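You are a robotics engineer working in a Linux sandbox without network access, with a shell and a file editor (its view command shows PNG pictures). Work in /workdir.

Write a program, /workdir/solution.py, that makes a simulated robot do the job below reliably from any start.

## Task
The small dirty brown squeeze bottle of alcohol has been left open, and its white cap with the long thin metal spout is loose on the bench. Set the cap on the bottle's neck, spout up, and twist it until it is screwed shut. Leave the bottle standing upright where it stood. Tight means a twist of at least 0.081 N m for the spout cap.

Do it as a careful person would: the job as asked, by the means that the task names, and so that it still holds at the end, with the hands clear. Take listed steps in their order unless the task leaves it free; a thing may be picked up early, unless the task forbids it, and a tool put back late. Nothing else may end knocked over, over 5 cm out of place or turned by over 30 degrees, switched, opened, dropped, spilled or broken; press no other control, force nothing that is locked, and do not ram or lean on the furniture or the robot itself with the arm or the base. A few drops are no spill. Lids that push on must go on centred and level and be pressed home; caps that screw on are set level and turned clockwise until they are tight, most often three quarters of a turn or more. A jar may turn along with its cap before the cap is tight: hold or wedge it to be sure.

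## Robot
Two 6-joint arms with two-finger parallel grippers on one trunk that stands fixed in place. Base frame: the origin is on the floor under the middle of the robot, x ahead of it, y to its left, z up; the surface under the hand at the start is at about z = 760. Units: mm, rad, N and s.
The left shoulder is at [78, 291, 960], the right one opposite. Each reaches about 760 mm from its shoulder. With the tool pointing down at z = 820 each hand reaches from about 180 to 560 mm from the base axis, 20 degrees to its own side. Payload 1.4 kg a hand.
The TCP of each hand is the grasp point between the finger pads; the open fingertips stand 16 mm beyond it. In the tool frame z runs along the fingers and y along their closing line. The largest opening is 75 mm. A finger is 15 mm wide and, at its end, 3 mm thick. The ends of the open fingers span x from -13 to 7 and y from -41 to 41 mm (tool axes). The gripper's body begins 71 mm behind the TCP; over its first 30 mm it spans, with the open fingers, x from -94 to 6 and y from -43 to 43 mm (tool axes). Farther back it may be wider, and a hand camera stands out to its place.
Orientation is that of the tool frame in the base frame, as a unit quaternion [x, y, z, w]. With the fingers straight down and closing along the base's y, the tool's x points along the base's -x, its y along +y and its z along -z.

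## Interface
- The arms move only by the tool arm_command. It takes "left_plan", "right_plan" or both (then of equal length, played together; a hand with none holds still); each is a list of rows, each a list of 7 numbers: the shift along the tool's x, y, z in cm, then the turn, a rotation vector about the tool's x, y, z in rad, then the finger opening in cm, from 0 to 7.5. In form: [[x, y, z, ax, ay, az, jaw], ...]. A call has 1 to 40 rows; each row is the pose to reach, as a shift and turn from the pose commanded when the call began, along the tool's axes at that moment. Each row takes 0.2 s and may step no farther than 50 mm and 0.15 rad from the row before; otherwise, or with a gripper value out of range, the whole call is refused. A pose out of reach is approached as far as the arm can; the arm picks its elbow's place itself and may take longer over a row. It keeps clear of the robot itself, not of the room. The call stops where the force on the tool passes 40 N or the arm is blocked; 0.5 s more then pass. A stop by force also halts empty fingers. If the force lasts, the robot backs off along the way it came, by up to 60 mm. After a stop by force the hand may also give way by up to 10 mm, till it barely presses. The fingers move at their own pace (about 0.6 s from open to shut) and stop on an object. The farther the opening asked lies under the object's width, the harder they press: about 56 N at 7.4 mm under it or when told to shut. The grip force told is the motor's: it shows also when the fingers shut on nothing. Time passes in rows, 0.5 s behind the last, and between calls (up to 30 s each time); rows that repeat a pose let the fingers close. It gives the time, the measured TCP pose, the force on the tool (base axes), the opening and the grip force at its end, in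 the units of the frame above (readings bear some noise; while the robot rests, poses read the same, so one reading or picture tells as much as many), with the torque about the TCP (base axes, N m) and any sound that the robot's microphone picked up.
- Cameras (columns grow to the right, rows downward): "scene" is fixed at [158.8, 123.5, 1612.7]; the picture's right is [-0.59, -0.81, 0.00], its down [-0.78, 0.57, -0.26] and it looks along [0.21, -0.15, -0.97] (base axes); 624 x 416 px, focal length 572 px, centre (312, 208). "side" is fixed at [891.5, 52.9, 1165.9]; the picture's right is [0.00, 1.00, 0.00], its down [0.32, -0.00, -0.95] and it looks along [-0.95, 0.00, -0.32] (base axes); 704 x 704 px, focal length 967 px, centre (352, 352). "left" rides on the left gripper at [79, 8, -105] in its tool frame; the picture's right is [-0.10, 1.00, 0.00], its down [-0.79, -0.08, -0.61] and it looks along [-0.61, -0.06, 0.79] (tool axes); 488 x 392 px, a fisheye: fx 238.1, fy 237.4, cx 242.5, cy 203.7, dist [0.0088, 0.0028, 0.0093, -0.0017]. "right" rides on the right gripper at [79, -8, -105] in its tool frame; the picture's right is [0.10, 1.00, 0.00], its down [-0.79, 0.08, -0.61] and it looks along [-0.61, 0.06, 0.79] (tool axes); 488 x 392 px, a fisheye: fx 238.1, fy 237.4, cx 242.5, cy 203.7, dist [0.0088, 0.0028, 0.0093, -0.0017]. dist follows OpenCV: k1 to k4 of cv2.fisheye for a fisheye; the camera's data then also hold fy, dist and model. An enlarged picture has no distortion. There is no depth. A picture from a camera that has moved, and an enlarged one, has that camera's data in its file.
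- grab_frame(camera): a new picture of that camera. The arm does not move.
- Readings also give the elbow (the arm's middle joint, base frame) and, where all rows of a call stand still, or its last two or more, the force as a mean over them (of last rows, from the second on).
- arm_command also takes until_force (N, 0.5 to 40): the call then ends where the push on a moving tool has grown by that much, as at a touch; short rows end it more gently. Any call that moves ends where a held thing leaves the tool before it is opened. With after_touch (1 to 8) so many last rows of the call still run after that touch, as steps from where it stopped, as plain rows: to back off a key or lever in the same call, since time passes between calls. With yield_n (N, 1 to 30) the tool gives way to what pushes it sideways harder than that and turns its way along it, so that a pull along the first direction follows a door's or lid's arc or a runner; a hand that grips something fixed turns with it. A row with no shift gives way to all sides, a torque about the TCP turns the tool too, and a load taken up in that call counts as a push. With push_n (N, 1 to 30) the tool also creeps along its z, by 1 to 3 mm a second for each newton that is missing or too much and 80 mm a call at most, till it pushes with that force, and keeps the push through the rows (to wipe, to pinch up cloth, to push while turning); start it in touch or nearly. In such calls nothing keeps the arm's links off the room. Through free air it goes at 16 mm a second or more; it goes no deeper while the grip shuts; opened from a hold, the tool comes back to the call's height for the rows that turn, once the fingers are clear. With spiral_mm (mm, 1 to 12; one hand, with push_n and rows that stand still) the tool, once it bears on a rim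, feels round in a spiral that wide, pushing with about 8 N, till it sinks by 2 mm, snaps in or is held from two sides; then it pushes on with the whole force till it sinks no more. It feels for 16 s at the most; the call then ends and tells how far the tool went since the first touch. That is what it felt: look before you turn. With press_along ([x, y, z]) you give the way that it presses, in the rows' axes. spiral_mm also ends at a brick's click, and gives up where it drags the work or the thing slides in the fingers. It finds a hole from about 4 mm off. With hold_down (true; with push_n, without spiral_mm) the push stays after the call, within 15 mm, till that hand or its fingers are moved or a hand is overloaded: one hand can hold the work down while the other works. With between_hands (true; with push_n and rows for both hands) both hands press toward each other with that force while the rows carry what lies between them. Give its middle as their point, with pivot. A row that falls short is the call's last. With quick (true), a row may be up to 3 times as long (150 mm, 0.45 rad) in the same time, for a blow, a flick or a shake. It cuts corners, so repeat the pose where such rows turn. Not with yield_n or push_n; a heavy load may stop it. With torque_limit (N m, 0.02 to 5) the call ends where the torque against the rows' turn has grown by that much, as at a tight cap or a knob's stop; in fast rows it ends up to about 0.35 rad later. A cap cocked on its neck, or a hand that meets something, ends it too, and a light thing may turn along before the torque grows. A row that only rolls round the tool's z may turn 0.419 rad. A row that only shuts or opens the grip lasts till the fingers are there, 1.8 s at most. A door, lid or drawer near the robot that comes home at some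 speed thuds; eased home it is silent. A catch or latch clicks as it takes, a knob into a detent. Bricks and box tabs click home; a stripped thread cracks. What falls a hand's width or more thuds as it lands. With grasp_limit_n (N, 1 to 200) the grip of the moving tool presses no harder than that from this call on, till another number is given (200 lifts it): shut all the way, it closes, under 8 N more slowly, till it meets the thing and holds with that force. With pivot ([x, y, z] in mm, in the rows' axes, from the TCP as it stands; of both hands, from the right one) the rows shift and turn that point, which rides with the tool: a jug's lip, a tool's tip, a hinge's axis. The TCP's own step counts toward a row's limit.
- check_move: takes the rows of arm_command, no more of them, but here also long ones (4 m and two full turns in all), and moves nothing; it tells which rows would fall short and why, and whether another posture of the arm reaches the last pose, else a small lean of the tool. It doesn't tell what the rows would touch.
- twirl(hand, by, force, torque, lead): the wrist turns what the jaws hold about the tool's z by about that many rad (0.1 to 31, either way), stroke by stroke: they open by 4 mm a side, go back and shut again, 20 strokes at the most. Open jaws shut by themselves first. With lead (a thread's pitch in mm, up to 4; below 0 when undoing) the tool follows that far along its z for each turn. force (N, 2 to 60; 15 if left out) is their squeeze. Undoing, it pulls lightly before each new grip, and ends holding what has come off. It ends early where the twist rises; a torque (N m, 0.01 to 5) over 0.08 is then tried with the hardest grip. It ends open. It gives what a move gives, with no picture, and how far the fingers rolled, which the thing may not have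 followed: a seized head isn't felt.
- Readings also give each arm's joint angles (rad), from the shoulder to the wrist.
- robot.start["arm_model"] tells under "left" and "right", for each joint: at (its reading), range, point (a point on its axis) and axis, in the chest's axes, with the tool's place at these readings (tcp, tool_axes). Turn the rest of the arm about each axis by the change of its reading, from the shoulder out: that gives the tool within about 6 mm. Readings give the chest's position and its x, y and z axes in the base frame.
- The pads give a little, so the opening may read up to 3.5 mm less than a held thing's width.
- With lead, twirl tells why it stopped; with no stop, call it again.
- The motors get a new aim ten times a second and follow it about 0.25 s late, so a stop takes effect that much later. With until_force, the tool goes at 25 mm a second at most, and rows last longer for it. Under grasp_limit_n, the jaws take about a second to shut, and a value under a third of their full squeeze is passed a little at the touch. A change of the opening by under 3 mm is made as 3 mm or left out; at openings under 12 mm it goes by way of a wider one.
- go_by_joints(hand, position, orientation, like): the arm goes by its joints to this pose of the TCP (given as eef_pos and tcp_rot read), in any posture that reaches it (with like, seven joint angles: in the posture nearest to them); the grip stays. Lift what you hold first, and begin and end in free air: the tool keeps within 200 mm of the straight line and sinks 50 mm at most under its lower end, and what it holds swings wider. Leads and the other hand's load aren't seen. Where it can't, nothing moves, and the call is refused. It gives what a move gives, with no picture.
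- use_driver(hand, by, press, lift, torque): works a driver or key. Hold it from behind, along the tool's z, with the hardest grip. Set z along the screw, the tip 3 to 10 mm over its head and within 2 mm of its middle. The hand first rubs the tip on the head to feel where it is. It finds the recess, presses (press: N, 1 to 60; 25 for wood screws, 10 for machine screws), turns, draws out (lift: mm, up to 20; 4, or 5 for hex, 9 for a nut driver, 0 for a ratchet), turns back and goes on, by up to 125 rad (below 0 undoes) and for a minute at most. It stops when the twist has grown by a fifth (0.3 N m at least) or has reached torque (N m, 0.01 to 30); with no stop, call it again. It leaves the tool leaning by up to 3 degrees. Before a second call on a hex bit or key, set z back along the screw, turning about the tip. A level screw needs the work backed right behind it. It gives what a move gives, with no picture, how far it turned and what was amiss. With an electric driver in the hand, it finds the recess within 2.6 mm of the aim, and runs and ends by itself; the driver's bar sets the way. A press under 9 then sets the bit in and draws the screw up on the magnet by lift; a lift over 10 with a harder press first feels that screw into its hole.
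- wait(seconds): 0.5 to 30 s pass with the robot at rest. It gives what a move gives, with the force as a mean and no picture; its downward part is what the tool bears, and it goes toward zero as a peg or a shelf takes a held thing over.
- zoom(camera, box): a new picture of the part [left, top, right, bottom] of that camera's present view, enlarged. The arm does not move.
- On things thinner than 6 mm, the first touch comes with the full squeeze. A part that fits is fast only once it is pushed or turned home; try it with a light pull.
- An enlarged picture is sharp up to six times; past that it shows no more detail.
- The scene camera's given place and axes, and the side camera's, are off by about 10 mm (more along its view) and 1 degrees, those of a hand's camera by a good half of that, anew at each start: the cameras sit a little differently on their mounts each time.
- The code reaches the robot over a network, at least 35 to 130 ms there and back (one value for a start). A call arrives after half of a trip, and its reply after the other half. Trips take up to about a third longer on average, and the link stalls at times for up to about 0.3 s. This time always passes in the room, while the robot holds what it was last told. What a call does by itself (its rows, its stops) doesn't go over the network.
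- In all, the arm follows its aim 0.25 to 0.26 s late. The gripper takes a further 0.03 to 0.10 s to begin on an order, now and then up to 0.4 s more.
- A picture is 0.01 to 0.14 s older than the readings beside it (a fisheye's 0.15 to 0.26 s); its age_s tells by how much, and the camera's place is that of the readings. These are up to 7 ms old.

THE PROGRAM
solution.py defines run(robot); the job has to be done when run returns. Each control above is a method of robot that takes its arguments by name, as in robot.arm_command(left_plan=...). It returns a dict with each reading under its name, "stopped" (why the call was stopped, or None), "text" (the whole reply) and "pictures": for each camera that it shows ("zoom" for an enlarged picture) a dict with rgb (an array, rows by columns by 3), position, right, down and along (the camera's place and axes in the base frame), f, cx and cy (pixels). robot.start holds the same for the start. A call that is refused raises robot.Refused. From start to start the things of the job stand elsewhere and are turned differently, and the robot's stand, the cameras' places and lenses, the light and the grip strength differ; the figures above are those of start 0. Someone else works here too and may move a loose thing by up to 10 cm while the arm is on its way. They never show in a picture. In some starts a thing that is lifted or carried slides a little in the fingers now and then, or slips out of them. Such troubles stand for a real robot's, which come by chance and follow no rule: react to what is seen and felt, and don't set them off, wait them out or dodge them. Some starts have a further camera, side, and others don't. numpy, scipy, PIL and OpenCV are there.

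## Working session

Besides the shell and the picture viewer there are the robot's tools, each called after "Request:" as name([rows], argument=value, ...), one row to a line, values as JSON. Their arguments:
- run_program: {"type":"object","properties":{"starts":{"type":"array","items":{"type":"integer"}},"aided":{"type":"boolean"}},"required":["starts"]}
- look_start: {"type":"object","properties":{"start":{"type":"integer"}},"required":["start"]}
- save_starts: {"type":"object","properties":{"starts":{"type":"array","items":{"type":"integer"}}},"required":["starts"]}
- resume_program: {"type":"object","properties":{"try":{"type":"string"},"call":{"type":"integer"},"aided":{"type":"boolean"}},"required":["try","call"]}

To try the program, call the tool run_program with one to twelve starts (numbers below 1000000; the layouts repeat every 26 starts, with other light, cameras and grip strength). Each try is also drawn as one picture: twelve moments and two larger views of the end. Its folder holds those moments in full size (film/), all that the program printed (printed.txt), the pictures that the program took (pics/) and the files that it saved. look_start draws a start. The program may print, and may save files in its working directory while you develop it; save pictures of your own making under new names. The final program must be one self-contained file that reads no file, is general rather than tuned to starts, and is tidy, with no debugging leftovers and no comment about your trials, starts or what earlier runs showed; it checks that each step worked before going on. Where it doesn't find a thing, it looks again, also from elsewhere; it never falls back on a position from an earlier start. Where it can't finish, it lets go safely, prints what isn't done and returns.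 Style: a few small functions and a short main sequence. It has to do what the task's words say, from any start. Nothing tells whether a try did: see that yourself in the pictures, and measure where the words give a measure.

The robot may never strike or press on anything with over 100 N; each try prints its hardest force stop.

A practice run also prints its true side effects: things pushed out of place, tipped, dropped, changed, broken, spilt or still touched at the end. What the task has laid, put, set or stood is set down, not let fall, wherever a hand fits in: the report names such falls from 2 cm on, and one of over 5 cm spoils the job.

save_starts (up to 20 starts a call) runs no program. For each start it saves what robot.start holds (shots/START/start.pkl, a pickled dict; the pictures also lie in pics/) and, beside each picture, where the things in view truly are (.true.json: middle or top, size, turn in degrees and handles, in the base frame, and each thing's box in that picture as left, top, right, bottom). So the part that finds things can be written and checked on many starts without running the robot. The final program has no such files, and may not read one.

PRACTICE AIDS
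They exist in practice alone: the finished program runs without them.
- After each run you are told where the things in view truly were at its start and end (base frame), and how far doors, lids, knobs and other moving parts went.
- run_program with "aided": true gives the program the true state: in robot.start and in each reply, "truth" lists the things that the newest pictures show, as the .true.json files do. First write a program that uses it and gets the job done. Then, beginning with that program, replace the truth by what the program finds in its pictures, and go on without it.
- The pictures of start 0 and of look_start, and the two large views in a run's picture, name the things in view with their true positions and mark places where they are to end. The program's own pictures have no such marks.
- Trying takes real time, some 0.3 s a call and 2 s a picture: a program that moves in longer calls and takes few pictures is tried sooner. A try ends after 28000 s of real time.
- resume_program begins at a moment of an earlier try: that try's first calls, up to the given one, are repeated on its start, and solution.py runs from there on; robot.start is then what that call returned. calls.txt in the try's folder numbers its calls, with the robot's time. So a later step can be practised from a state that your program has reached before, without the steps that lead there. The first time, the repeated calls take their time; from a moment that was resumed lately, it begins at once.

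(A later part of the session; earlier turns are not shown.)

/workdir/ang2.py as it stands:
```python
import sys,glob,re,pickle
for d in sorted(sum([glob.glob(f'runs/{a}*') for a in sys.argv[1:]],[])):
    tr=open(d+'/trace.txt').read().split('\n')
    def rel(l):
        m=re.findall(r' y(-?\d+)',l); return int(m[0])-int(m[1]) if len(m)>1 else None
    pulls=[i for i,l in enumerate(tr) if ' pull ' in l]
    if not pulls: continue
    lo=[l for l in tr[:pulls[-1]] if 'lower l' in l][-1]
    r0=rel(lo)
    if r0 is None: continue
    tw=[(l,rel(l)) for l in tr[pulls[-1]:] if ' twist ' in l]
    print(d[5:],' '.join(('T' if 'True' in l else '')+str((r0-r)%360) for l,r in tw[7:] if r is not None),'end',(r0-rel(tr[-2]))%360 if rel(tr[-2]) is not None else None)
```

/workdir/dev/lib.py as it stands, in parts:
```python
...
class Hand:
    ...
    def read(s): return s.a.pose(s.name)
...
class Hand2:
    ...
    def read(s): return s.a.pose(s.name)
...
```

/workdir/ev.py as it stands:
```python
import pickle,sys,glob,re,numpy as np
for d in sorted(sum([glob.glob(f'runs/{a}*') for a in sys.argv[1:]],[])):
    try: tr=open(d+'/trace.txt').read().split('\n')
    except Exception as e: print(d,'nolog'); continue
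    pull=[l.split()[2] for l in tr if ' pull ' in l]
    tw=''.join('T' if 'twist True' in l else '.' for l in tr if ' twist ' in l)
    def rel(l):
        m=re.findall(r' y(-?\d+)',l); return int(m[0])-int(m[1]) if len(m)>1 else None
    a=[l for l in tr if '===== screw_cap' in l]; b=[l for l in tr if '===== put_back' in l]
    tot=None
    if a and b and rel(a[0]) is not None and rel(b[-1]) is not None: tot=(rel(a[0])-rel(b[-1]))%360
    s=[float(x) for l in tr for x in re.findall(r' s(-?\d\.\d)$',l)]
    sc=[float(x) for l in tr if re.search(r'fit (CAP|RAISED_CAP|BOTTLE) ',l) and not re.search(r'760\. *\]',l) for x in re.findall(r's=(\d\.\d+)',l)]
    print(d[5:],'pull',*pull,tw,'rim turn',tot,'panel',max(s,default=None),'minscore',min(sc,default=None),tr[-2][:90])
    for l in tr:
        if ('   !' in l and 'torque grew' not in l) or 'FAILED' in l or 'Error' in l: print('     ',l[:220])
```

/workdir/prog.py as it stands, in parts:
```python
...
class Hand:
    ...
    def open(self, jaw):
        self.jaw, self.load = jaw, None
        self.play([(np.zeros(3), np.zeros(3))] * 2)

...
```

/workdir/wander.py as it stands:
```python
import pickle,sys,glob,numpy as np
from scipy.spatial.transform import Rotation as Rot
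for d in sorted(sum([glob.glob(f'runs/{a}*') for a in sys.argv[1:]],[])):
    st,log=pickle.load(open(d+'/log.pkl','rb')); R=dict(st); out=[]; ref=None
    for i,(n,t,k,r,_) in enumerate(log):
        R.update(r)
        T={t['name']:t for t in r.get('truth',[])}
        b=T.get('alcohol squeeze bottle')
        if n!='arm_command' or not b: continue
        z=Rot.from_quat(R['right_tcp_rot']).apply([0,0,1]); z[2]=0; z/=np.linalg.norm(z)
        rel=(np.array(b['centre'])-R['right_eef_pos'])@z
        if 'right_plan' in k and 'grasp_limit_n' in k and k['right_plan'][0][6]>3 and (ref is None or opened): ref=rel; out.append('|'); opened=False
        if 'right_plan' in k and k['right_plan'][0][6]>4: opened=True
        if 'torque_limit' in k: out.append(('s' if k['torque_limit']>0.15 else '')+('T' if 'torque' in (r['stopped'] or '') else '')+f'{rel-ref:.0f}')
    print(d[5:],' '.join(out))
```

Request:
run_program(starts=[52,53,54,57,58,60,64,65], aided=true)

```text
start 52: the program ran to its end; ended at 381 s after 298 calls; force stops 0; side effects: none; picture: runs/034_start52/film.png
truly, at the start (base frame, mm): alcohol squeeze bottle middle [403.0, 17.0, 802.0], turned 84.0 degrees; spout cap middle [360.0, 60.0, 782.0], turned 90.0 degrees; bottle side middle [405.0, 31.0, 797.0], slid to -0.0 (shut 0.0, open 5.0); flat screwdriver middle [547.0, 148.0, 822.0], turned 90.0 degrees; star screwdriver middle [547.0, 124.0, 822.0], turned 90.0 degrees; three-wing screwdriver middle [547.0, 172.0, 822.0], turned 90.0 degrees; screwdriver rack middle [545.0, 135.0, 794.0], turned 90.0 degrees; bottle cap middle [610.0, 265.0, 872.0], turned 30.0 degrees; alcohol refill bottle middle [610.0, 265.0, 817.0], turned 30.0 degrees; replacement battery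 middle [585.0, 30.0, 762.0], turned 93.0 degrees; customer phone middle [582.0, -58.0, 764.0], turned 88.0 degrees; bottle cap middle [640.0, 345.0, 892.0], turned 30.0 degrees; parts tray middle [640.0, 155.0, 767.0], turned 90.0 degrees; customer phone middle [585.0, -145.0, 764.0], turned 92.0 degrees; distilled water bottle middle [640.0, 345.0, 827.0], turned 30.0 degrees; opening pick middle [666.0, 63.0, 761.0], turned -160.0 degrees
truly, at the end (base frame, mm): alcohol squeeze bottle middle [402.0, 17.0, 802.0], turned 73.0 degrees; solder reel middle [560.0, -370.0, 774.0], turned 110.0 degrees; soldering iron middle [555.0, 433.0, 798.0], turned 90.0 degrees; bit case lid middle [582.0, -265.0, 780.0], turned to -0.0 degrees (shut 0.0, open 110.0); three-wing screwdriver middle [547.0, 172.0, 822.0], turned 90.0 degrees; bit case middle [580.0, -265.0, 769.0], turned 90.0 degrees; iron rest middle [555.0, 460.0, 781.0], turned 90.0 degrees; bottle cap middle [610.0, 265.0, 872.0], turned 30.0 degrees; flat screwdriver middle [547.0, 148.0, 822.0], turned 90.0 degrees; spout cap middle [402.0, 17.0, 867.0], turned 175.0 degrees; bottle side middle [406.0, 30.0, 797.0], slid to -0.0 (shut 0.0, open 5.0); bottle cap middle [640.0, 345.0, 892.0], turned 30.0 degrees; star screwdriver middle [547.0, 124.0, 822.0], turned 90.0 degrees; alcohol refill bottle middle [610.0, 265.0, 817.0], turned 30.0 degrees; screwdriver rack middle [545.0, 135.0, 794.0], turned 90.0 degrees; customer phone middle [585.0, -145.0, 764.0], turned 92.0 degrees
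truly, parts that move: bottle side slides from 0 (shut) to 5 (open) mm: -0 at the start, -0 to 0.1 on the way, -0 at the end; bit case lid turns from 0 (shut) to 110 (open) degrees: -0 at the start, -0 to -0 on the way, -0 at the end
Trouble: the cap is not where it was expected.
Trouble: the bottle is not where it was expected.
Done: the cap is screwed tight and the bottle stands where it stood.

start 53: the program ran to its end; ended at 409 s after 320 calls; force stops 0; side effects: none; picture: runs/034_start53/film.png
truly, at the start (base frame, mm): alcohol squeeze bottle middle [415.0, -72.0, 802.0], turned 49.0 degrees; spout cap middle [360.0, -40.0, 782.0], turned 90.0 degrees; bottle side middle [424.0, -61.0, 797.0], slid to -0.0 (shut 0.0, open 5.0); three-wing screwdriver middle [547.0, 72.0, 822.0], turned 90.0 degrees; flat screwdriver middle [547.0, 48.0, 822.0], turned 90.0 degrees; star screwdriver middle [547.0, 24.0, 822.0], turned 90.0 degrees; screwdriver rack middle [545.0, 35.0, 794.0], turned 90.0 degrees; customer phone middle [585.0, -245.0, 764.0], turned 92.0 degrees; customer phone middle [582.0, -158.0, 764.0], turned 88.0 degrees; bit case lid middle [581.0, -365.0, 780.0], turned to -0.0 degrees (shut 0.0, open 110.0); bit case middle [580.0, -365.0, 769.0], turned 90.0 degrees; bottle cap middle [610.0, 165.0, 872.0], turned 30.0 degrees; replacement battery middle [585.0, -70.0, 762.0], turned 93.0 degrees; alcohol refill bottle middle [610.0, 165.0, 817.0], turned 30.0 degrees; jar lid middle [675.0, -340.0, 832.0], turned 100.0 degrees; solder reel middle [560.0, -470.0, 774.0], turned 110.0 degrees
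truly, at the end (base frame, mm): alcohol squeeze bottle middle [413.0, -74.0, 802.0], turned 27.0 degrees; spout cap middle [413.0, -74.0, 867.0], turned 161.0 degrees; bottle side middle [425.0, -67.0, 797.0], slid to -0.0 (shut 0.0, open 5.0); bottle cap middle [640.0, 245.0, 892.0], turned 30.0 degrees; bottle cap middle [610.0, 165.0, 872.0], turned 30.0 degrees; soldering dial middle [647.0, 451.0, 844.0], turned to 0.0 degrees (shut 0.0, open 180.0); bit case lid middle [581.0, -365.0, 780.0], turned to -0.0 degrees (shut 0.0, open 110.0); distilled water bottle middle [640.0, 245.0, 827.0], turned 30.0 degrees; bit case middle [580.0, -365.0, 769.0], turned 90.0 degrees; solder reel middle [560.0, -470.0, 774.0], turned 110.0 degrees; three-wing screwdriver middle [547.0, 72.0, 822.0], turned 90.0 degrees; alcohol refill bottle middle [610.0, 165.0, 817.0], turned 30.0 degrees; customer phone middle [585.0, -245.0, 764.0], turned 92.0 degrees; flat screwdriver middle [547.0, 48.0, 822.0], turned 90.0 degrees; soldering station middle [665.0, 483.0, 797.0], turned 0.0 degrees; star screwdriver middle [547.0, 24.0, 822.0], turned 90.0 degrees
truly, parts that move: bottle side slides from 0 (shut) to 5 (open) mm: -0 at the start, -0 to 2.2 on the way, -0 at the end; bit case lid turns from 0 (shut) to 110 (open) degrees: -0 at the start, -0 to -0 on the way, -0 at the end; soldering dial turns from 0 (shut) to 180 (open) degrees: 0 at the start, 0 to 0 on the way, 0 at the end
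Trouble: the cap is not where it was expected.
Trouble: the bottle is not where it was expected.
Done: the cap is screwed tight and the bottle stands where it stood.

start 54: the program ran to its end; ended at 400 s after 303 calls; force stops 0; side effects: none; picture: runs/034_start54/film.png
truly, at the start (base frame, mm): alcohol squeeze bottle middle [451.0, -61.0, 802.0], turned 147.0 degrees; spout cap middle [360.0, -40.0, 782.0], turned 90.0 degrees; bottle side middle [439.0, -53.0, 797.0], slid to -0.0 (shut 0.0, open 5.0); three-wing screwdriver middle [547.0, 72.0, 822.0], turned 90.0 degrees; flat screwdriver middle [547.0, 48.0, 822.0], turned 90.0 degrees; star screwdriver middle [547.0, 24.0, 822.0], turned 90.0 degrees; screwdriver rack middle [545.0, 35.0, 794.0], turned 90.0 degrees; bottle cap middle [610.0, 165.0, 872.0], turned 30.0 degrees; alcohol refill bottle middle [610.0, 165.0, 817.0], turned 30.0 degrees; bottle cap middle [640.0, 245.0, 892.0], turned 30.0 degrees; customer phone middle [582.0, -158.0, 764.0], turned 88.0 degrees; customer phone middle [585.0, -245.0, 764.0], turned 92.0 degrees; soldering iron middle [555.0, 333.0, 798.0], turned 90.0 degrees; replacement battery middle [585.0, -70.0, 762.0], turned 93.0 degrees; distilled water bottle middle [640.0, 245.0, 827.0], turned 30.0 degrees; parts tray middle [640.0, 55.0, 767.0], turned 90.0 degrees
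truly, at the end (base frame, mm): alcohol squeeze bottle middle [454.0, -64.0, 802.0], turned 168.0 degrees; soldering iron middle [555.0, 333.0, 798.0], turned 90.0 degrees; spout cap middle [454.0, -64.0, 867.0], turned -165.0 degrees; iron rest middle [555.0, 360.0, 781.0], turned 90.0 degrees; bit case lid middle [582.0, -365.0, 780.0], turned to -0.0 degrees (shut 0.0, open 110.0); solder reel middle [560.0, -470.0, 774.0], turned 110.0 degrees; bottle side middle [440.0, -61.0, 797.0], slid to -0.0 (shut 0.0, open 5.0); bit case middle [580.0, -365.0, 769.0], turned 90.0 degrees; bottle cap middle [610.0, 165.0, 872.0], turned 30.0 degrees; three-wing screwdriver middle [547.0, 72.0, 822.0], turned 90.0 degrees; customer phone middle [585.0, -245.0, 764.0], turned 92.0 degrees; bottle cap middle [640.0, 245.0, 892.0], turned 30.0 degrees; flat screwdriver middle [547.0, 48.0, 822.0], turned 90.0 degrees; alcohol refill bottle middle [610.0, 165.0, 817.0], turned 30.0 degrees; distilled water bottle middle [640.0, 245.0, 827.0], turned 30.0 degrees; star screwdriver middle [547.0, 24.0, 822.0], turned 90.0 degrees
truly, parts that move: bottle side slides from 0 (shut) to 5 (open) mm: -0 at the start, -0 to 1.5 on the way, -0 at the end; bit case lid turns from 0 (shut) to 110 (open) degrees: -0 at the start, -0 to -0 on the way, -0 at the end
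Trouble: the cap is not where it was expected.
Trouble: the bottle is not where it was expected.
Done: the cap is screwed tight and the bottle stands where it stood.

start 57: the program ran to its end; ended at 413 s after 321 calls; force stops 0; side effects: none; picture: runs/034_start57/film.png
truly, at the start (base frame, mm): alcohol squeeze bottle middle [399.0, -44.0, 802.0], turned -83.0 degrees; bottle side middle [401.0, -58.0, 797.0], slid to -0.0 (shut 0.0, open 5.0); spout cap middle [360.0, 60.0, 782.0], turned 90.0 degrees; star screwdriver middle [547.0, 124.0, 822.0], turned 90.0 degrees; flat screwdriver middle [547.0, 148.0, 822.0], turned 90.0 degrees; three-wing screwdriver middle [547.0, 172.0, 822.0], turned 90.0 degrees; customer phone middle [585.0, -145.0, 764.0], turned 92.0 degrees; bit case lid middle [582.0, -265.0, 780.0], turned to -0.0 degrees (shut 0.0, open 110.0); customer phone middle [582.0, -58.0, 764.0], turned 88.0 degrees; bit case middle [580.0, -265.0, 769.0], turned 90.0 degrees; screwdriver rack middle [545.0, 135.0, 794.0], turned 90.0 degrees; solder reel middle [560.0, -370.0, 774.0], turned 110.0 degrees; replacement battery middle [585.0, 30.0, 762.0], turned 93.0 degrees; jar lid middle [675.0, -240.0, 832.0], turned 100.0 degrees; bottle cap middle [610.0, 265.0, 872.0], turned 30.0 degrees; waste solvent jar middle [675.0, -240.0, 797.0], turned 100.0 degrees
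truly, at the end (base frame, mm): alcohol squeeze bottle middle [399.0, -42.0, 802.0], turned -87.0 degrees; spout cap middle [399.0, -42.0, 867.0], turned 168.0 degrees; bottle side middle [400.0, -56.0, 797.0], slid to -0.0 (shut 0.0, open 5.0); solder reel middle [560.0, -370.0, 774.0], turned 110.0 degrees; three-wing screwdriver middle [547.0, 172.0, 822.0], turned 90.0 degrees; bit case lid middle [582.0, -265.0, 780.0], turned to -0.0 degrees (shut 0.0, open 110.0); soldering iron middle [555.0, 433.0, 798.0], turned 90.0 degrees; bit case middle [580.0, -265.0, 769.0], turned 90.0 degrees; bottle cap middle [610.0, 265.0, 872.0], turned 30.0 degrees; flat screwdriver middle [547.0, 148.0, 822.0], turned 90.0 degrees; iron rest middle [555.0, 460.0, 781.0], turned 90.0 degrees; star screwdriver middle [547.0, 124.0, 822.0], turned 90.0 degrees; bottle cap middle [640.0, 345.0, 892.0], turned 30.0 degrees; alcohol refill bottle middle [610.0, 265.0, 817.0], turned 30.0 degrees; screwdriver rack middle [545.0, 135.0, 794.0], turned 90.0 degrees; customer phone middle [585.0, -145.0, 764.0], turned 92.0 degrees
truly, parts that move: bottle side slides from 0 (shut) to 5 (open) mm: -0 at the start, -0 to -0 on the way, -0 at the end; bit case lid turns from 0 (shut) to 110 (open) degrees: -0 at the start, -0 to -0 on the way, -0 at the end
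Trouble: the cap is not where it was expected.
Trouble: the bottle is not where it was expected.
Done: the cap is screwed tight and the bottle stands where it stood.

start 58: the program ran to its end; ended at 389 s after 299 calls; force stops 0; side effects: none; picture: runs/034_start58/film.png
truly, at the start (base frame, mm): alcohol squeeze bottle middle [405.0, -62.0, 802.0], turned 151.0 degrees; spout cap middle [360.0, 60.0, 782.0], turned 90.0 degrees; bottle side middle [393.0, -55.0, 797.0], slid to -0.0 (shut 0.0, open 5.0); star screwdriver middle [547.0, 124.0, 822.0], turned 90.0 degrees; flat screwdriver middle [547.0, 148.0, 822.0], turned 90.0 degrees; three-wing screwdriver middle [547.0, 172.0, 822.0], turned 90.0 degrees; screwdriver rack middle [545.0, 135.0, 794.0], turned 90.0 degrees; customer phone middle [585.0, -145.0, 764.0], turned 92.0 degrees; bit case lid middle [582.0, -265.0, 780.0], turned to -0.0 degrees (shut 0.0, open 110.0); bit case middle [580.0, -265.0, 769.0], turned 90.0 degrees; customer phone middle [582.0, -58.0, 764.0], turned 88.0 degrees; replacement battery middle [585.0, 30.0, 762.0], turned 93.0 degrees; bottle cap middle [610.0, 265.0, 872.0], turned 30.0 degrees; solder reel middle [560.0, -370.0, 774.0], turned 110.0 degrees; jar lid middle [675.0, -240.0, 832.0], turned 100.0 degrees; alcohol refill bottle middle [610.0, 265.0, 817.0], turned 30.0 degrees
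truly, at the end (base frame, mm): alcohol squeeze bottle middle [406.0, -63.0, 802.0], turned 161.0 degrees; spout cap middle [406.0, -63.0, 867.0], turned 176.0 degrees; bottle side middle [393.0, -58.0, 797.0], slid to -0.0 (shut 0.0, open 5.0); three-wing screwdriver middle [547.0, 172.0, 822.0], turned 90.0 degrees; bottle cap middle [610.0, 265.0, 872.0], turned 30.0 degrees; flat screwdriver middle [547.0, 148.0, 822.0], turned 90.0 degrees; solder reel middle [560.0, -370.0, 774.0], turned 110.0 degrees; star screwdriver middle [547.0, 124.0, 822.0], turned 90.0 degrees; bottle cap middle [640.0, 345.0, 892.0], turned 30.0 degrees; alcohol refill bottle middle [610.0, 265.0, 817.0], turned 30.0 degrees; bit case lid middle [582.0, -265.0, 780.0], turned to -0.0 degrees (shut 0.0, open 110.0); screwdriver rack middle [545.0, 135.0, 794.0], turned 90.0 degrees; bit case middle [580.0, -265.0, 769.0], turned 90.0 degrees; distilled water bottle middle [640.0, 345.0, 827.0], turned 30.0 degrees; customer phone middle [585.0, -145.0, 764.0], turned 92.0 degrees
truly, parts that move: bottle side slides from 0 (shut) to 5 (open) mm: -0 at the start, -0 to 1.4 on the way, -0 at the end; bit case lid turns from 0 (shut) to 110 (open) degrees: -0 at the start, -0 to -0 on the way, -0 at the end
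Trouble: the cap is not where it was expected.
Trouble: the bottle is not where it was expected.
Done: the cap is screwed tight and the bottle stands where it stood.

start 60: the program ran to its end; ended at 403 s after 314 calls; force stops 0; side effects: none; picture: runs/034_start60/film.png
truly, at the start (base frame, mm): alcohol squeeze bottle middle [413.0, -67.0, 802.0], turned -50.0 degrees; bottle side middle [422.0, -78.0, 797.0], slid to -0.0 (shut 0.0, open 5.0); spout cap middle [360.0, -40.0, 782.0], turned 90.0 degrees; three-wing screwdriver middle [547.0, 72.0, 822.0], turned 90.0 degrees; flat screwdriver middle [547.0, 48.0, 822.0], turned 90.0 degrees; star screwdriver middle [547.0, 24.0, 822.0], turned 90.0 degrees; customer phone middle [585.0, -245.0, 764.0], turned 92.0 degrees; customer phone middle [582.0, -158.0, 764.0], turned 88.0 degrees; screwdriver rack middle [545.0, 35.0, 794.0], turned 90.0 degrees; bit case lid middle [581.0, -365.0, 780.0], turned to -0.0 degrees (shut 0.0, open 110.0); bit case middle [580.0, -365.0, 769.0], turned 90.0 degrees; replacement battery middle [585.0, -70.0, 762.0], turned 93.0 degrees; bottle cap middle [610.0, 165.0, 872.0], turned 30.0 degrees; alcohol refill bottle middle [610.0, 165.0, 817.0], turned 30.0 degrees; solder reel middle [560.0, -470.0, 774.0], turned 110.0 degrees; bottle cap middle [640.0, 245.0, 892.0], turned 30.0 degrees
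truly, at the end (base frame, mm): alcohol squeeze bottle middle [412.0, -72.0, 802.0], turned -47.0 degrees; spout cap middle [412.0, -72.0, 867.0], turned -180.0 degrees; soldering iron middle [555.0, 333.0, 798.0], turned 90.0 degrees; bottle side middle [422.0, -82.0, 797.0], slid to -0.0 (shut 0.0, open 5.0); iron rest middle [555.0, 360.0, 781.0], turned 90.0 degrees; bit case lid middle [581.0, -365.0, 780.0], turned to -0.0 degrees (shut 0.0, open 110.0); bit case middle [580.0, -365.0, 769.0], turned 90.0 degrees; solder reel middle [560.0, -470.0, 774.0], turned 110.0 degrees; bottle cap middle [640.0, 245.0, 892.0], turned 30.0 degrees; bottle cap middle [610.0, 165.0, 872.0], turned 30.0 degrees; customer phone middle [585.0, -245.0, 764.0], turned 92.0 degrees; soldering iron cord middle [554.0, 542.0, 764.0]; three-wing screwdriver middle [547.0, 72.0, 822.0], turned 90.0 degrees; distilled water bottle middle [640.0, 245.0, 827.0], turned 30.0 degrees; alcohol refill bottle middle [610.0, 165.0, 817.0], turned 30.0 degrees; flat screwdriver middle [547.0, 48.0, 822.0], turned 90.0 degrees
truly, parts that move: bottle side slides from 0 (shut) to 5 (open) mm: -0 at the start, -0 to -0 on the way, -0 at the end; bit case lid turns from 0 (shut) to 110 (open) degrees: -0 at the start, -0 to -0 on the way, -0 at the end; soldering dial turns from 0 (shut) to 180 (open) degrees: 0 at the start, 0 to 0 on the way, 0 at the end
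Trouble: the cap is not where it was expected.
Trouble: the bottle is not where it was expected.
Done: the cap is screwed tight and the bottle stands where it stood.

start 64: the program ran to its end; ended at 495 s after 374 calls; force stops 0; side effects: none; picture: runs/034_start64/film.png
truly, at the start (base frame, mm): alcohol squeeze bottle middle [418.0, 23.0, 802.0], turned -131.0 degrees; spout cap middle [360.0, 60.0, 782.0], turned 90.0 degrees; bottle side middle [409.0, 12.0, 797.0], slid to -0.0 (shut 0.0, open 5.0); flat screwdriver middle [547.0, 148.0, 822.0], turned 90.0 degrees; star screwdriver middle [547.0, 124.0, 822.0], turned 90.0 degrees; three-wing screwdriver middle [547.0, 172.0, 822.0], turned 90.0 degrees; screwdriver rack middle [545.0, 135.0, 794.0], turned 90.0 degrees; bottle cap middle [610.0, 265.0, 872.0], turned 30.0 degrees; alcohol refill bottle middle [610.0, 265.0, 817.0], turned 30.0 degrees; replacement battery middle [585.0, 30.0, 762.0], turned 93.0 degrees; customer phone middle [582.0, -58.0, 764.0], turned 88.0 degrees; customer phone middle [585.0, -145.0, 764.0], turned 92.0 degrees; bottle cap middle [640.0, 345.0, 892.0], turned 30.0 degrees; parts tray middle [640.0, 155.0, 767.0], turned 90.0 degrees; bit case lid middle [581.0, -265.0, 780.0], turned to -0.0 degrees (shut 0.0, open 110.0); bit case middle [580.0, -265.0, 769.0], turned 90.0 degrees
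truly, at the end (base frame, mm): alcohol squeeze bottle middle [416.0, 24.0, 802.0], turned 178.0 degrees; soldering iron middle [555.0, 433.0, 798.0], turned 90.0 degrees; three-wing screwdriver middle [547.0, 172.0, 822.0], turned 90.0 degrees; bottle cap middle [610.0, 265.0, 872.0], turned 30.0 degrees; flat screwdriver middle [547.0, 148.0, 822.0], turned 90.0 degrees; iron rest middle [555.0, 460.0, 781.0], turned 90.0 degrees; spout cap middle [416.0, 24.0, 867.0], turned 128.0 degrees; solder reel middle [560.0, -370.0, 774.0], turned 110.0 degrees; bottle cap middle [640.0, 345.0, 892.0], turned 30.0 degrees; star screwdriver middle [547.0, 124.0, 822.0], turned 90.0 degrees; alcohol refill bottle middle [610.0, 265.0, 817.0], turned 30.0 degrees; bottle side middle [401.0, 25.0, 797.0], slid to -0.0 (shut 0.0, open 5.0); bit case lid middle [581.0, -265.0, 780.0], turned to -0.0 degrees (shut 0.0, open 110.0); screwdriver rack middle [545.0, 135.0, 794.0], turned 90.0 degrees; bit case middle [580.0, -265.0, 769.0], turned 90.0 degrees; distilled water bottle middle [640.0, 345.0, 827.0], turned 30.0 degrees
truly, parts that move: bottle side slides from 0 (shut) to 5 (open) mm: -0 at the start, -0 to 2.4 on the way, -0 at the end; bit case lid turns from 0 (shut) to 110 (open) degrees: -0 at the start, -0 to -0 on the way, -0 at the end
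Trouble: the cap is not where it was expected.
Trouble: the bottle is not where it was expected.
Done: the cap is screwed tight and the bottle stands where it stood.

start 65: the program ran to its end; ended at 376 s after 296 calls; force stops 0; side effects: none; picture: runs/034_start65/film.png
truly, at the start (base frame, mm): alcohol squeeze bottle middle [482.0, -54.0, 802.0], turned -73.0 degrees; bottle side middle [486.0, -67.0, 797.0], slid to -0.0 (shut 0.0, open 5.0); spout cap middle [460.0, 10.0, 782.0], turned 90.0 degrees; star screwdriver middle [647.0, 74.0, 822.0], turned 90.0 degrees; flat screwdriver middle [647.0, 98.0, 822.0], turned 90.0 degrees; three-wing screwdriver middle [647.0, 122.0, 822.0], turned 90.0 degrees; customer phone middle [682.0, -108.0, 764.0], turned 88.0 degrees
truly, at the end (base frame, mm): alcohol squeeze bottle middle [482.0, -55.0, 802.0], turned -73.0 degrees; spout cap middle [482.0, -55.0, 867.0], turned 170.0 degrees; bottle side middle [486.0, -68.0, 797.0], slid to -0.0 (shut 0.0, open 5.0); soldering iron middle [655.0, 383.0, 798.0], turned 90.0 degrees; iron rest middle [655.0, 410.0, 781.0], turned 90.0 degrees
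truly, parts that move: bottle side slides from 0 (shut) to 5 (open) mm: -0 at the start, -0 to -0 on the way, -0 at the end; bit case lid turns from 0 (shut) to 110 (open) degrees: -0 at the start, -0 to -0 on the way, -0 at the end
Trouble: the bottle is not where it was expected.
Done: the cap is screwed tight and the bottle stands where it stood.
```

```bash
cd /workdir; python ang2.py 034; python wander.py 034; for d in runs/034*; do echo $d; grep -A6 SHIFTED $d/trace.txt | grep -E "SHIFTED|fit|FAILED" | cut -c1-110; done; python ev.py 034 | grep -v FAILED | cut -c1-200
```

```text
034_start52 T258 T269 T270 T269 end 270
034_start53 254 T258 T260 T269 T269 end 269
034_start54 T258 T263 T270 T270 end 269
034_start57 250 T262 T264 T270 T271 end 270
034_start58 T258 T262 T270 T269 end 270
034_start60 T260 T263 T270 T271 end 270
034_start64 T260 T263 271 271 271 270 T271 T271 end 271
034_start65 260 T262 T264 T270 T270 end 270
034_start52 | | 1 1 1 1 1 1 1 T1 T1 sT1 sT0 |
034_start53 | | 0 -0 -0 -0 -0 -0 0 -0 T-1 T-1 sT-0 sT-0 |
034_start54 | | -0 -0 -1 -0 -0 -0 -1 T-1 T-1 sT-1 sT-1 |
034_start57 | | 1 2 2 2 2 2 2 2 T2 T1 sT2 sT2 |
034_start58 | | 1 1 1 2 2 2 2 T1 T1 sT1 sT1 |
034_start60 | | -0 -0 -1 -1 -1 -1 -0 T-0 T-0 sT-0 sT-0 |
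034_start64 | | 1 1 0 0 1 1 0 T0 T0 s2 s4 s7 | s1 sT3 sT3 |
034_start65 | | 2 3 2 2 3 2 3 2 T2 T2 sT1 sT1 |
runs/034_start52
[12] SHIFTED cap [-21.2   5.7   0. ]
[15] fit CAP [352.3  37.9 752. ] d=[15.7 -1.3 -8. ] s=0.19 | cap 360,60,760 y90 t0 bot 403,17,760 y84 t0 s-0.0
[15] fit CAP [339.3  44.  760. ] d=[2.7 4.7 0. ] s=0.13 | cap 360,60,760 y90 t0 bot 403,17,760 y84 t0 s-0.0
[15] FAILED the cap is not where it was expected | cap 360,60,760 y90 t0 bot 403,17,760 y84 t0 s-0.0
[51] SHIFTED bottle [-42.8  13.8   0. ]
[54] fit BOTTLE [369.1  -7.9 753.5] d=[ 11.8 -12.8  -6.5] s=0.16 | cap 371,175,770 y108 t2 bot 403,17,760 y84 
[54] fit BOTTLE [361.    8.8 756.5] d=[ 3.6  3.9 -3.5] s=0.14 | cap 371,175,770 y108 t2 bot 403,17,760 y84 t0 
[54] FAILED the bottle is not where it was expected | cap 371,175,770 y108 t2 bot 403,17,760 y84 t0 s-0.0
runs/034_start53
[12] SHIFTED cap [-17.3 -93.4   0. ]
[15] fit CAP [ 365.7 -133.   756.2] d=[15.7  0.2 -3.8] s=0.19 | cap 360,-40,760 y90 t0 bot 415,-72,760 y49 t0 
[15] fit CAP [ 352.6 -127.3  752.7] d=[ 2.6  5.9 -7.3] s=0.14 | cap 360,-40,760 y90 t0 bot 415,-72,760 y49 t0 
[15] FAILED the cap is not where it was expected | cap 360,-40,760 y90 t0 bot 415,-72,760 y49 t0 s-0.0
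[65] SHIFTED bottle [90.9 27.8  0. ]
[68] fit BOTTLE [531.7 -45.6 765.2] d=[17.3 -1.3  5.2] s=0.14 | cap 374,159,772 y116 t3 bot 415,-72,760 y49 t0
[68] fit BOTTLE [518.8 -33.9 756.7] d=[ 4.4 10.5 -3.3] s=0.12 | cap 374,159,772 y116 t3 bot 415,-72,760 y49 t0
[68] FAILED the bottle is not where it was expected | cap 374,159,772 y116 t3 bot 415,-72,760 y49 t0 s-0.0
runs/034_start54
[12] SHIFTED cap [-18.7  23.4   0. ]
[15] fit CAP [351.9   1.7 759.1] d=[11.8 -3.8 -0.9] s=0.12 | cap 360,-40,760 y90 t0 bot 451,-61,760 y147 t0 s-
[15] fit CAP [347.3  -0.3 761.3] d=[ 7.2 -5.7  1.3] s=0.11 | cap 360,-40,760 y90 t0 bot 451,-61,760 y147 t0 s-
[15] FAILED the cap is not where it was expected | cap 360,-40,760 y90 t0 bot 451,-61,760 y147 t0 s-0.0
[54] SHIFTED bottle [23.9 38.1  0. ]
[57] fit BOTTLE [474.5 -17.9 765.9] d=[  0.7 -16.    5.9] s=0.12 | cap 370,151,772 y117 t0 bot 451,-61,760 y14
[57] fit BOTTLE [469.3  -2.8 764.6] d=[-4.6 -0.9  4.6] s=0.08 | cap 370,151,772 y117 t0 bot 451,-61,760 y147 t
[57] FAILED the bottle is not where it was expected | cap 370,151,772 y117 t0 bot 451,-61,760 y147 t0 s-0.0
runs/034_start57
[12] SHIFTED cap [-69.3  -9.5   0. ]
[15] fit CAP [302.3  24.4 753.1] d=[  8.5 -13.   -6.9] s=0.10 | cap 360,60,760 y90 t0 bot 399,-44,760 y-83 t0 
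[15] fit CAP [301.8  40.2 758.9] d=[ 8.   2.9 -1.1] s=0.11 | cap 360,60,760 y90 t0 bot 399,-44,760 y-83 t0 s-0
[15] FAILED the cap is not where it was expected | cap 360,60,760 y90 t0 bot 399,-44,760 y-83 t0 s-0.0
[57] SHIFTED bottle [21.5  4.7  0. ]
[60] fit BOTTLE [413.6 -64.8 759.6] d=[-10.2 -10.4  -0.4] s=0.26 | cap 374,162,776 y105 t1 bot 399,-44,760 y-8
[60] fit BOTTLE [416.5 -59.4 760.2] d=[-7.3 -5.   0.2] s=0.20 | cap 374,162,776 y105 t1 bot 399,-44,760 y-83 t
[60] FAILED the bottle is not where it was expected | cap 374,162,776 y105 t1 bot 399,-44,760 y-83 t0 s-0.0
runs/034_start58
[12] SHIFTED cap [-21.8 -66.5   0. ]
[15] fit CAP [347.3 -26.8 765.3] d=[  0.4 -10.9   5.3] s=0.11 | cap 360,60,760 y90 t0 bot 405,-62,760 y151 t0 
[15] fit CAP [345.5 -22.  759.1] d=[-1.4 -6.1 -0.9] s=0.10 | cap 360,60,760 y90 t0 bot 405,-62,760 y151 t0 s-0
[15] FAILED the cap is not where it was expected | cap 360,60,760 y90 t0 bot 405,-62,760 y151 t0 s-0.0
[51] SHIFTED bottle [-15.3 -25.8   0. ]
[54] fit BOTTLE [404.3 -84.4 753.7] d=[ 6.8 12.5 -6.3] s=0.23 | cap 374,163,771 y106 t2 bot 405,-62,760 y151 t
[54] fit BOTTLE [403.4 -94.1 752.2] d=[ 5.8  2.9 -7.8] s=0.19 | cap 374,163,771 y106 t2 bot 405,-62,760 y151 t
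[54] FAILED the bottle is not where it was expected | cap 374,163,771 y106 t2 bot 405,-62,760 y151 t0 s-0.0
runs/034_start60
[12] SHIFTED cap [ 11.6 -18.7   0. ]
[15] fit CAP [371.2 -46.5 752. ] d=[-12.7  14.4  -8. ] s=0.18 | cap 360,-40,760 y90 t0 bot 413,-67,760 y-50 t0
[15] fit CAP [381.8 -58.  752. ] d=[-2.1  2.9 -8. ] s=0.11 | cap 360,-40,760 y90 t0 bot 413,-67,760 y-50 t0 s-
[15] FAILED the cap is not where it was expected | cap 360,-40,760 y90 t0 bot 413,-67,760 y-50 t0 s-0.0
[55] SHIFTED bottle [-27.4 -12.1   0. ]
[58] fit BOTTLE [414.5 -78.8 757.9] d=[14.9  2.2 -2.1] s=0.25 | cap 373,167,774 y116 t1 bot 413,-67,760 y-50 t
[58] fit BOTTLE [403.8 -71.1 752.7] d=[ 4.2  9.9 -7.3] s=0.15 | cap 373,167,774 y116 t1 bot 413,-67,760 y-50 t
[58] FAILED the bottle is not where it was expected | cap 373,167,774 y116 t1 bot 413,-67,760 y-50 t0 s-0.0
runs/034_start64
[12] SHIFTED cap [  8.1 -44.3   0. ]
[15] fit CAP [359.    4.3 767.9] d=[-12.9  -3.7   7.9] s=0.09 | cap 360,60,760 y90 t0 bot 418,23,760 y-131 t0 
[15] fit CAP [369.4  16.4 762.4] d=[-2.5  8.4  2.4] s=0.08 | cap 360,60,760 y90 t0 bot 418,23,760 y-131 t0 s-0
[15] FAILED the cap is not where it was expected | cap 360,60,760 y90 t0 bot 418,23,760 y-131 t0 s-0.0
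[59] SHIFTED bottle [62.  32.6  0. ]
[62] fit BOTTLE [472.   57.8 767.4] d=[-11.1  10.9   7.4] s=0.08 | cap 376,160,773 y106 t0 bot 418,23,760 y-13
[62] fit BOTTLE [484.3  51.9 753.9] d=[ 1.1  4.9 -6.1] s=0.08 | cap 376,160,773 y106 t0 bot 418,23,760 y-131 t
[62] FAILED the bottle is not where it was expected | cap 376,160,773 y106 t0 bot 418,23,760 y-131 t0 s-0.0
runs/034_start65
[12] SHIFTED cap [-13.5   8.6   0. ]
[15] fit CAP [466.5  17.3 761.1] d=[13.4 -6.4  1.1] s=0.65 | cap 460,10,760 y90 t0 bot 482,-54,760 y-73 t0 s-0
[15] fit CAP [463.3  22.  761.3] d=[10.2 -1.6  1.3] s=0.26 | cap 460,10,760 y90 t0 bot 482,-54,760 y-73 t0 s-0
[18] fit CAP [464.4  14.7 761.1] d=[-2.1 -2.5  0. ] s=0.64 | cap 460,10,760 y90 t0 bot 482,-54,760 y-73 t0 s-0
[18] fit CAP [464.4  14.8 760.9] d=[-2.1 -2.5 -0.2] s=0.64 | cap 460,10,760 y90 t0 bot 482,-54,760 y-73 t0 s-0
[34] SHIFTED bottle [ 6.1 29.4  0. ]
[37] fit BOTTLE [491.3 -36.  767.8] d=[ -2.5 -15.2   7.8] s=0.16 | cap 402,162,771 y106 t1 bot 482,-54,760 y-7
[37] fit BOTTLE [495.8 -30.3 767. ] d=[ 2.  -9.6  7. ] s=0.13 | cap 402,162,771 y106 t1 bot 482,-54,760 y-73 t
[37] FAILED the bottle is not where it was expected | cap 402,162,771 y106 t1 bot 482,-54,760 y-73 t0 s-0.0
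034_start52 pull 2.1 ........TTTT rim turn 241 panel 0.1 minscore 0.14 [298] end | cap 402,17,844 y175 t0 bot 402,17,760 y73 t0 s-0.0 real 636
034_start53 pull 1.5 .........TTTT rim turn 239 panel 2.2 minscore 0.12 [320] end | cap 413,-74,844 y161 t0 bot 413,-74,760 y27 t0 s-0.0 real 688
034_start54 pull 1.7 ........TTTT rim turn 239 panel 1.5 minscore 0.08 [303] end | cap 454,-64,844 y-165 t0 bot 454,-64,760 y168 t0 s-0.0 real 669
034_start57 pull 1.9 .........TTTT rim turn 244 panel -0.0 minscore 0.1 [321] end | cap 399,-42,844 y168 t0 bot 399,-42,760 y-87 t0 s-0.0 real 664
034_start58 pull 2.2 ........TTTT rim turn 238 panel 1.4 minscore 0.1 [299] end | cap 406,-63,844 y176 t0 bot 406,-63,760 y161 t0 s-0.0 real 661
034_start60 pull 1.7 ........TTTT rim turn 241 panel -0.0 minscore 0.11 [314] end | cap 412,-72,844 y-180 t0 bot 412,-72,760 y-47 t0 s-0.0 real 669
034_start64 pull 2.1 ........TT....TT rim turn 240 panel 2.4 minscore 0.08 [374] end | cap 416,24,844 y128 t0 bot 416,24,760 y178 t0 s-0.0 real 819
034_start65 pull 2.4 .........TTTT rim turn 240 panel -0.0 minscore 0.13 [296] end | cap 482,-55,844 y170 t0 bot 482,-55,760 y-73 t0 s-0.0 real 602
```

```bash
cd /workdir && ls runs/034_start65; sed -n '1,3p;240,262p' runs/034_start65/calls.txt | cut -c1-220; python -m pyflakes prog.py 2>&1 | head; python - <<'E'
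import ast,re
s=open('prog.py').read(); t=ast.parse(s)
names=[n.name for n in ast.walk(t) if isinstance(n,(ast.FunctionDef,ast.ClassDef))]+[x.id for n in t.body if isinstance(n,ast.Assign) for x in n.targets]
print([n for n in names if len(re.findall(r'\b'+n+r'\b',s))<2])
print(max(len(l) for l in s.split('\n')), len(s.split('\n')))
print([(n.name,n.end_lineno-n.lineno+1) for n in ast.walk(t) if isinstance(n,ast.FunctionDef) and n.end_lineno-n.lineno>17])
E
```

```text
calls.txt
film
film.png
fits.pkl
log.pkl
pics
printed.txt
solution.py
trace.txt
1 3.4 s arm_command
2 6.8 s arm_command
3 6.8 s grab_frame
240 310.4 s arm_command
241 310.5 s zoom
242 311.4 s arm_command
243 313.8 s arm_command
244 316.7 s arm_command
245 317.9 s arm_command
246 318.6 s arm_command
247 319.8 s arm_command
248 319.9 s zoom
249 320.9 s arm_command
250 323.2 s arm_command
251 324.7 s arm_command
252 325.9 s arm_command
253 326.6 s arm_command
254 327.8 s arm_command
255 329.0 s arm_command
256 330.7 s arm_command
257 333.5 s arm_command
258 333.6 s grab_frame
259 335.0 s arm_command
260 335.8 s arm_command
261 336.5 s arm_command
262 337.3 s arm_command
python3.13: No module named pyflakes
['run']
119 733
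[('find', 24), ('matches', 19), ('locate', 19), ('outline', 29)]
```

```bash
cd /workdir && ls runs | cut -c1-3 | sort | uniq -c | tail -18 | tr '\n' ';'; echo; grep -H -E "FAILED|held thing left" runs/0{2[0-9],3[0-3]}*/trace.txt | grep -E "left hand|lost" | sed -E 's/runs\///; s/\/trace.txt//; s/the commanded pose is now the measured one//' | cut -c1-200 | head -40; python - <<'E'
import cv2,numpy as np
p=np.zeros((14,2)); print(cv2.findHomography(p,p,cv2.RANSAC,2.0)); print(cv2.__version__)
E
```

```text
      1 016;      1 017;      1 018;      3 019;     12 020;      1 021;      4 022;     12 023;      1 024;      1 025;      1 026;     12 027;     12 028;     12 030;     12 031;      8 032;      8 033;      8 034;
032_start29:[222] FAILED the right hand has lost its hold | cap 399,113,844 y107 t0 bot 398,113,760 y131 t0 s-0.0
(None, array([[0],
       [0],
       [0],
       [0],
       [0],
       [0],
       [0],
       [0],
       [0],
       [0],
       [0],
       [0],
       [0],
       [0]], dtype=uint8))
4.12.0
```

```bash
cd /workdir && grep -H -E "FAILED" runs/0{2[0-9],3[0-3]}*/trace.txt | sed -E 's/runs\///; s/\/trace.txt//; s/ \|.*//' | cut -c1-140 | head -40; echo; cat slips.py | head -30; python slips.py 031 032 033 034 2>&1 | cut -c1-220 | head -40
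```

```text
023_start19:[101] FAILED the cap did not catch on the thread
023_start21:[96] FAILED the cap did not catch on the thread
023_start26:[94] FAILED the cap did not catch on the thread
023_start26:[218] FAILED the cap did not catch on the thread
023_start26:[337] FAILED the cap did not catch on the thread
023_start26:[464] FAILED the cap did not catch on the thread
023_start26:[587] FAILED the cap did not catch on the thread
023_start27:[14] FAILED the left camera does not know the bench
023_start27:[33] FAILED the left camera does not know the bench
023_start27:[52] FAILED the left camera does not know the bench
023_start27:[71] FAILED the left camera does not know the bench
023_start27:[91] FAILED the left camera does not know the bench
023_start29:[85] FAILED the bottle is not where it was expected
023_start29:[196] FAILED the cap did not catch on the thread
023_start29:[328] FAILED the cap did not catch on the thread
023_start29:[472] FAILED the cap did not catch on the thread
023_start29:[592] FAILED the bottle is not where it was expected
027_start19:[70] FAILED the bottle is not where it was expected
027_start19:[134] FAILED the bottle is nowhere to be seen
027_start19:[192] FAILED the bottle is nowhere to be seen
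027_start19:[252] FAILED the bottle is nowhere to be seen
027_start19:[309] FAILED the bottle is nowhere to be seen
027_start33:[135] FAILED the cap is not where it was expected
027_start33:[408] FAILED the bottle is nowhere to be seen
027_start33:[430] FAILED the bottle is nowhere to be seen
027_start33:[452] FAILED the bottle is nowhere to be seen
027_start33:[474] FAILED the bottle is nowhere to be seen
028_start41:[45] FAILED the bottle is nowhere to be seen
028_start41:[105] FAILED the bottle is nowhere to be seen
028_start41:[163] FAILED the bottle is nowhere to be seen
028_start41:[224] FAILED the bottle is nowhere to be seen
028_start41:[288] FAILED the bottle is nowhere to be seen
030_start14:[115] FAILED the cap is not where it was expected
030_start29:[369] FAILED the bottle is not where it was expected
030_start29:[375] FAILED the right hand does not get clear
030_start29:[433] FAILED the right hand does not get clear
030_start29:[439] FAILED the right hand does not get clear
030_start4:[61] FAILED the right hand does not get to its place
030_start4:[87] FAILED the right hand does not get clear
030_start4:[141] FAILED the bottle is not where it was expected

import pickle,sys,glob,numpy as np
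from scipy.spatial.transform import Rotation as Rot
np.set_printoptions(precision=1,suppress=True,linewidth=200)
for d in sorted(sum([glob.glob(f'runs/{a}*') for a in sys.argv[1:]],[])):
    if not glob.glob(d+'/log.pkl'): continue
    st,log=pickle.load(open(d+'/log.pkl','rb')); R=dict(st); out=[]; prev={}
    for i,(n,t,k,r,_) in enumerate(log):
        R.update(r)
        if n!='arm_command': continue
        T={t['name']:t for t in r.get('truth',[])}
        for h,nm,ok in (('left','spout cap',lambda g:g<8),('right','alcohol squeeze bottle',lambda g:28<g<37)):
            g,F=R[h+'_finger_gap'],R[h+'_grip_force']
            if nm in T and ok(g):
                z=R[h+'_eef_pos'][2]-T[nm]['foot_top_z'][0]
                if h in prev and h+'_plan' in k and abs(z-prev[h][0])>4.5: out.append(f'{i+1}:{h[0]} dz {z-prev[h][0]:.0f}')
                if h in prev and F<0.72*prev[h][1]: out.append(f'{i+1}:{h[0]} F {prev[h][1]}->{F}')
                prev[h]=(z,F)
            elif h in prev and (not ok(g)): 
                p=k.get(h+'_plan')
                del prev[h]
    if out: print(d[5:],out)
031_start14 ['29:l F 28.6->0.5', '59:r dz 13', '59:r F 8.2->0.7']
031_start29 ['61:r dz 19']
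031_start35 ['117:l dz -5']
031_start38 ['57:r dz 19']
031_start41 ['48:r dz 5', '48:r F 6.7->0.4']
031_start49 ['56:r dz 9', '117:l dz 5', '230:r dz 10']
031_start63 ['52:r dz 7', '52:r F 6.7->0.0', '54:r dz 5']
031_start9 ['319:r dz 11']
032_start29 ['217:r F 8.1->0.8', '218:r F 0.8->0.1', '220:r F 0.1->0.0']
032_start35 ['115:l dz -5']
032_start4 ['54:r dz 7', '248:r F 10.0->6.3']
032_start46 ['51:r dz 16', '51:r F 14.8->0.1', '114:l dz -5', '228:r dz 10']
032_start61 ['59:r dz 13', '119:l dz -5']
032_start9 ['52:r dz 11', '53:r dz 5', '116:l dz -5']
033_start29 ['123:l dz -5', '288:r dz 6', '288:r F 11.5->8.2']
033_start55 ['52:r dz 12', '112:l dz -5', '274:r dz 12', '274:r F 12.0->8.4']
033_start68 ['215:r dz 6']
033_start73 ['106:r F 20.3->11.1']
034_start52 ['125:r dz 19', '125:r F 9.6->6.1']
034_start60 ['132:r dz 15', '294:r dz 13']
```

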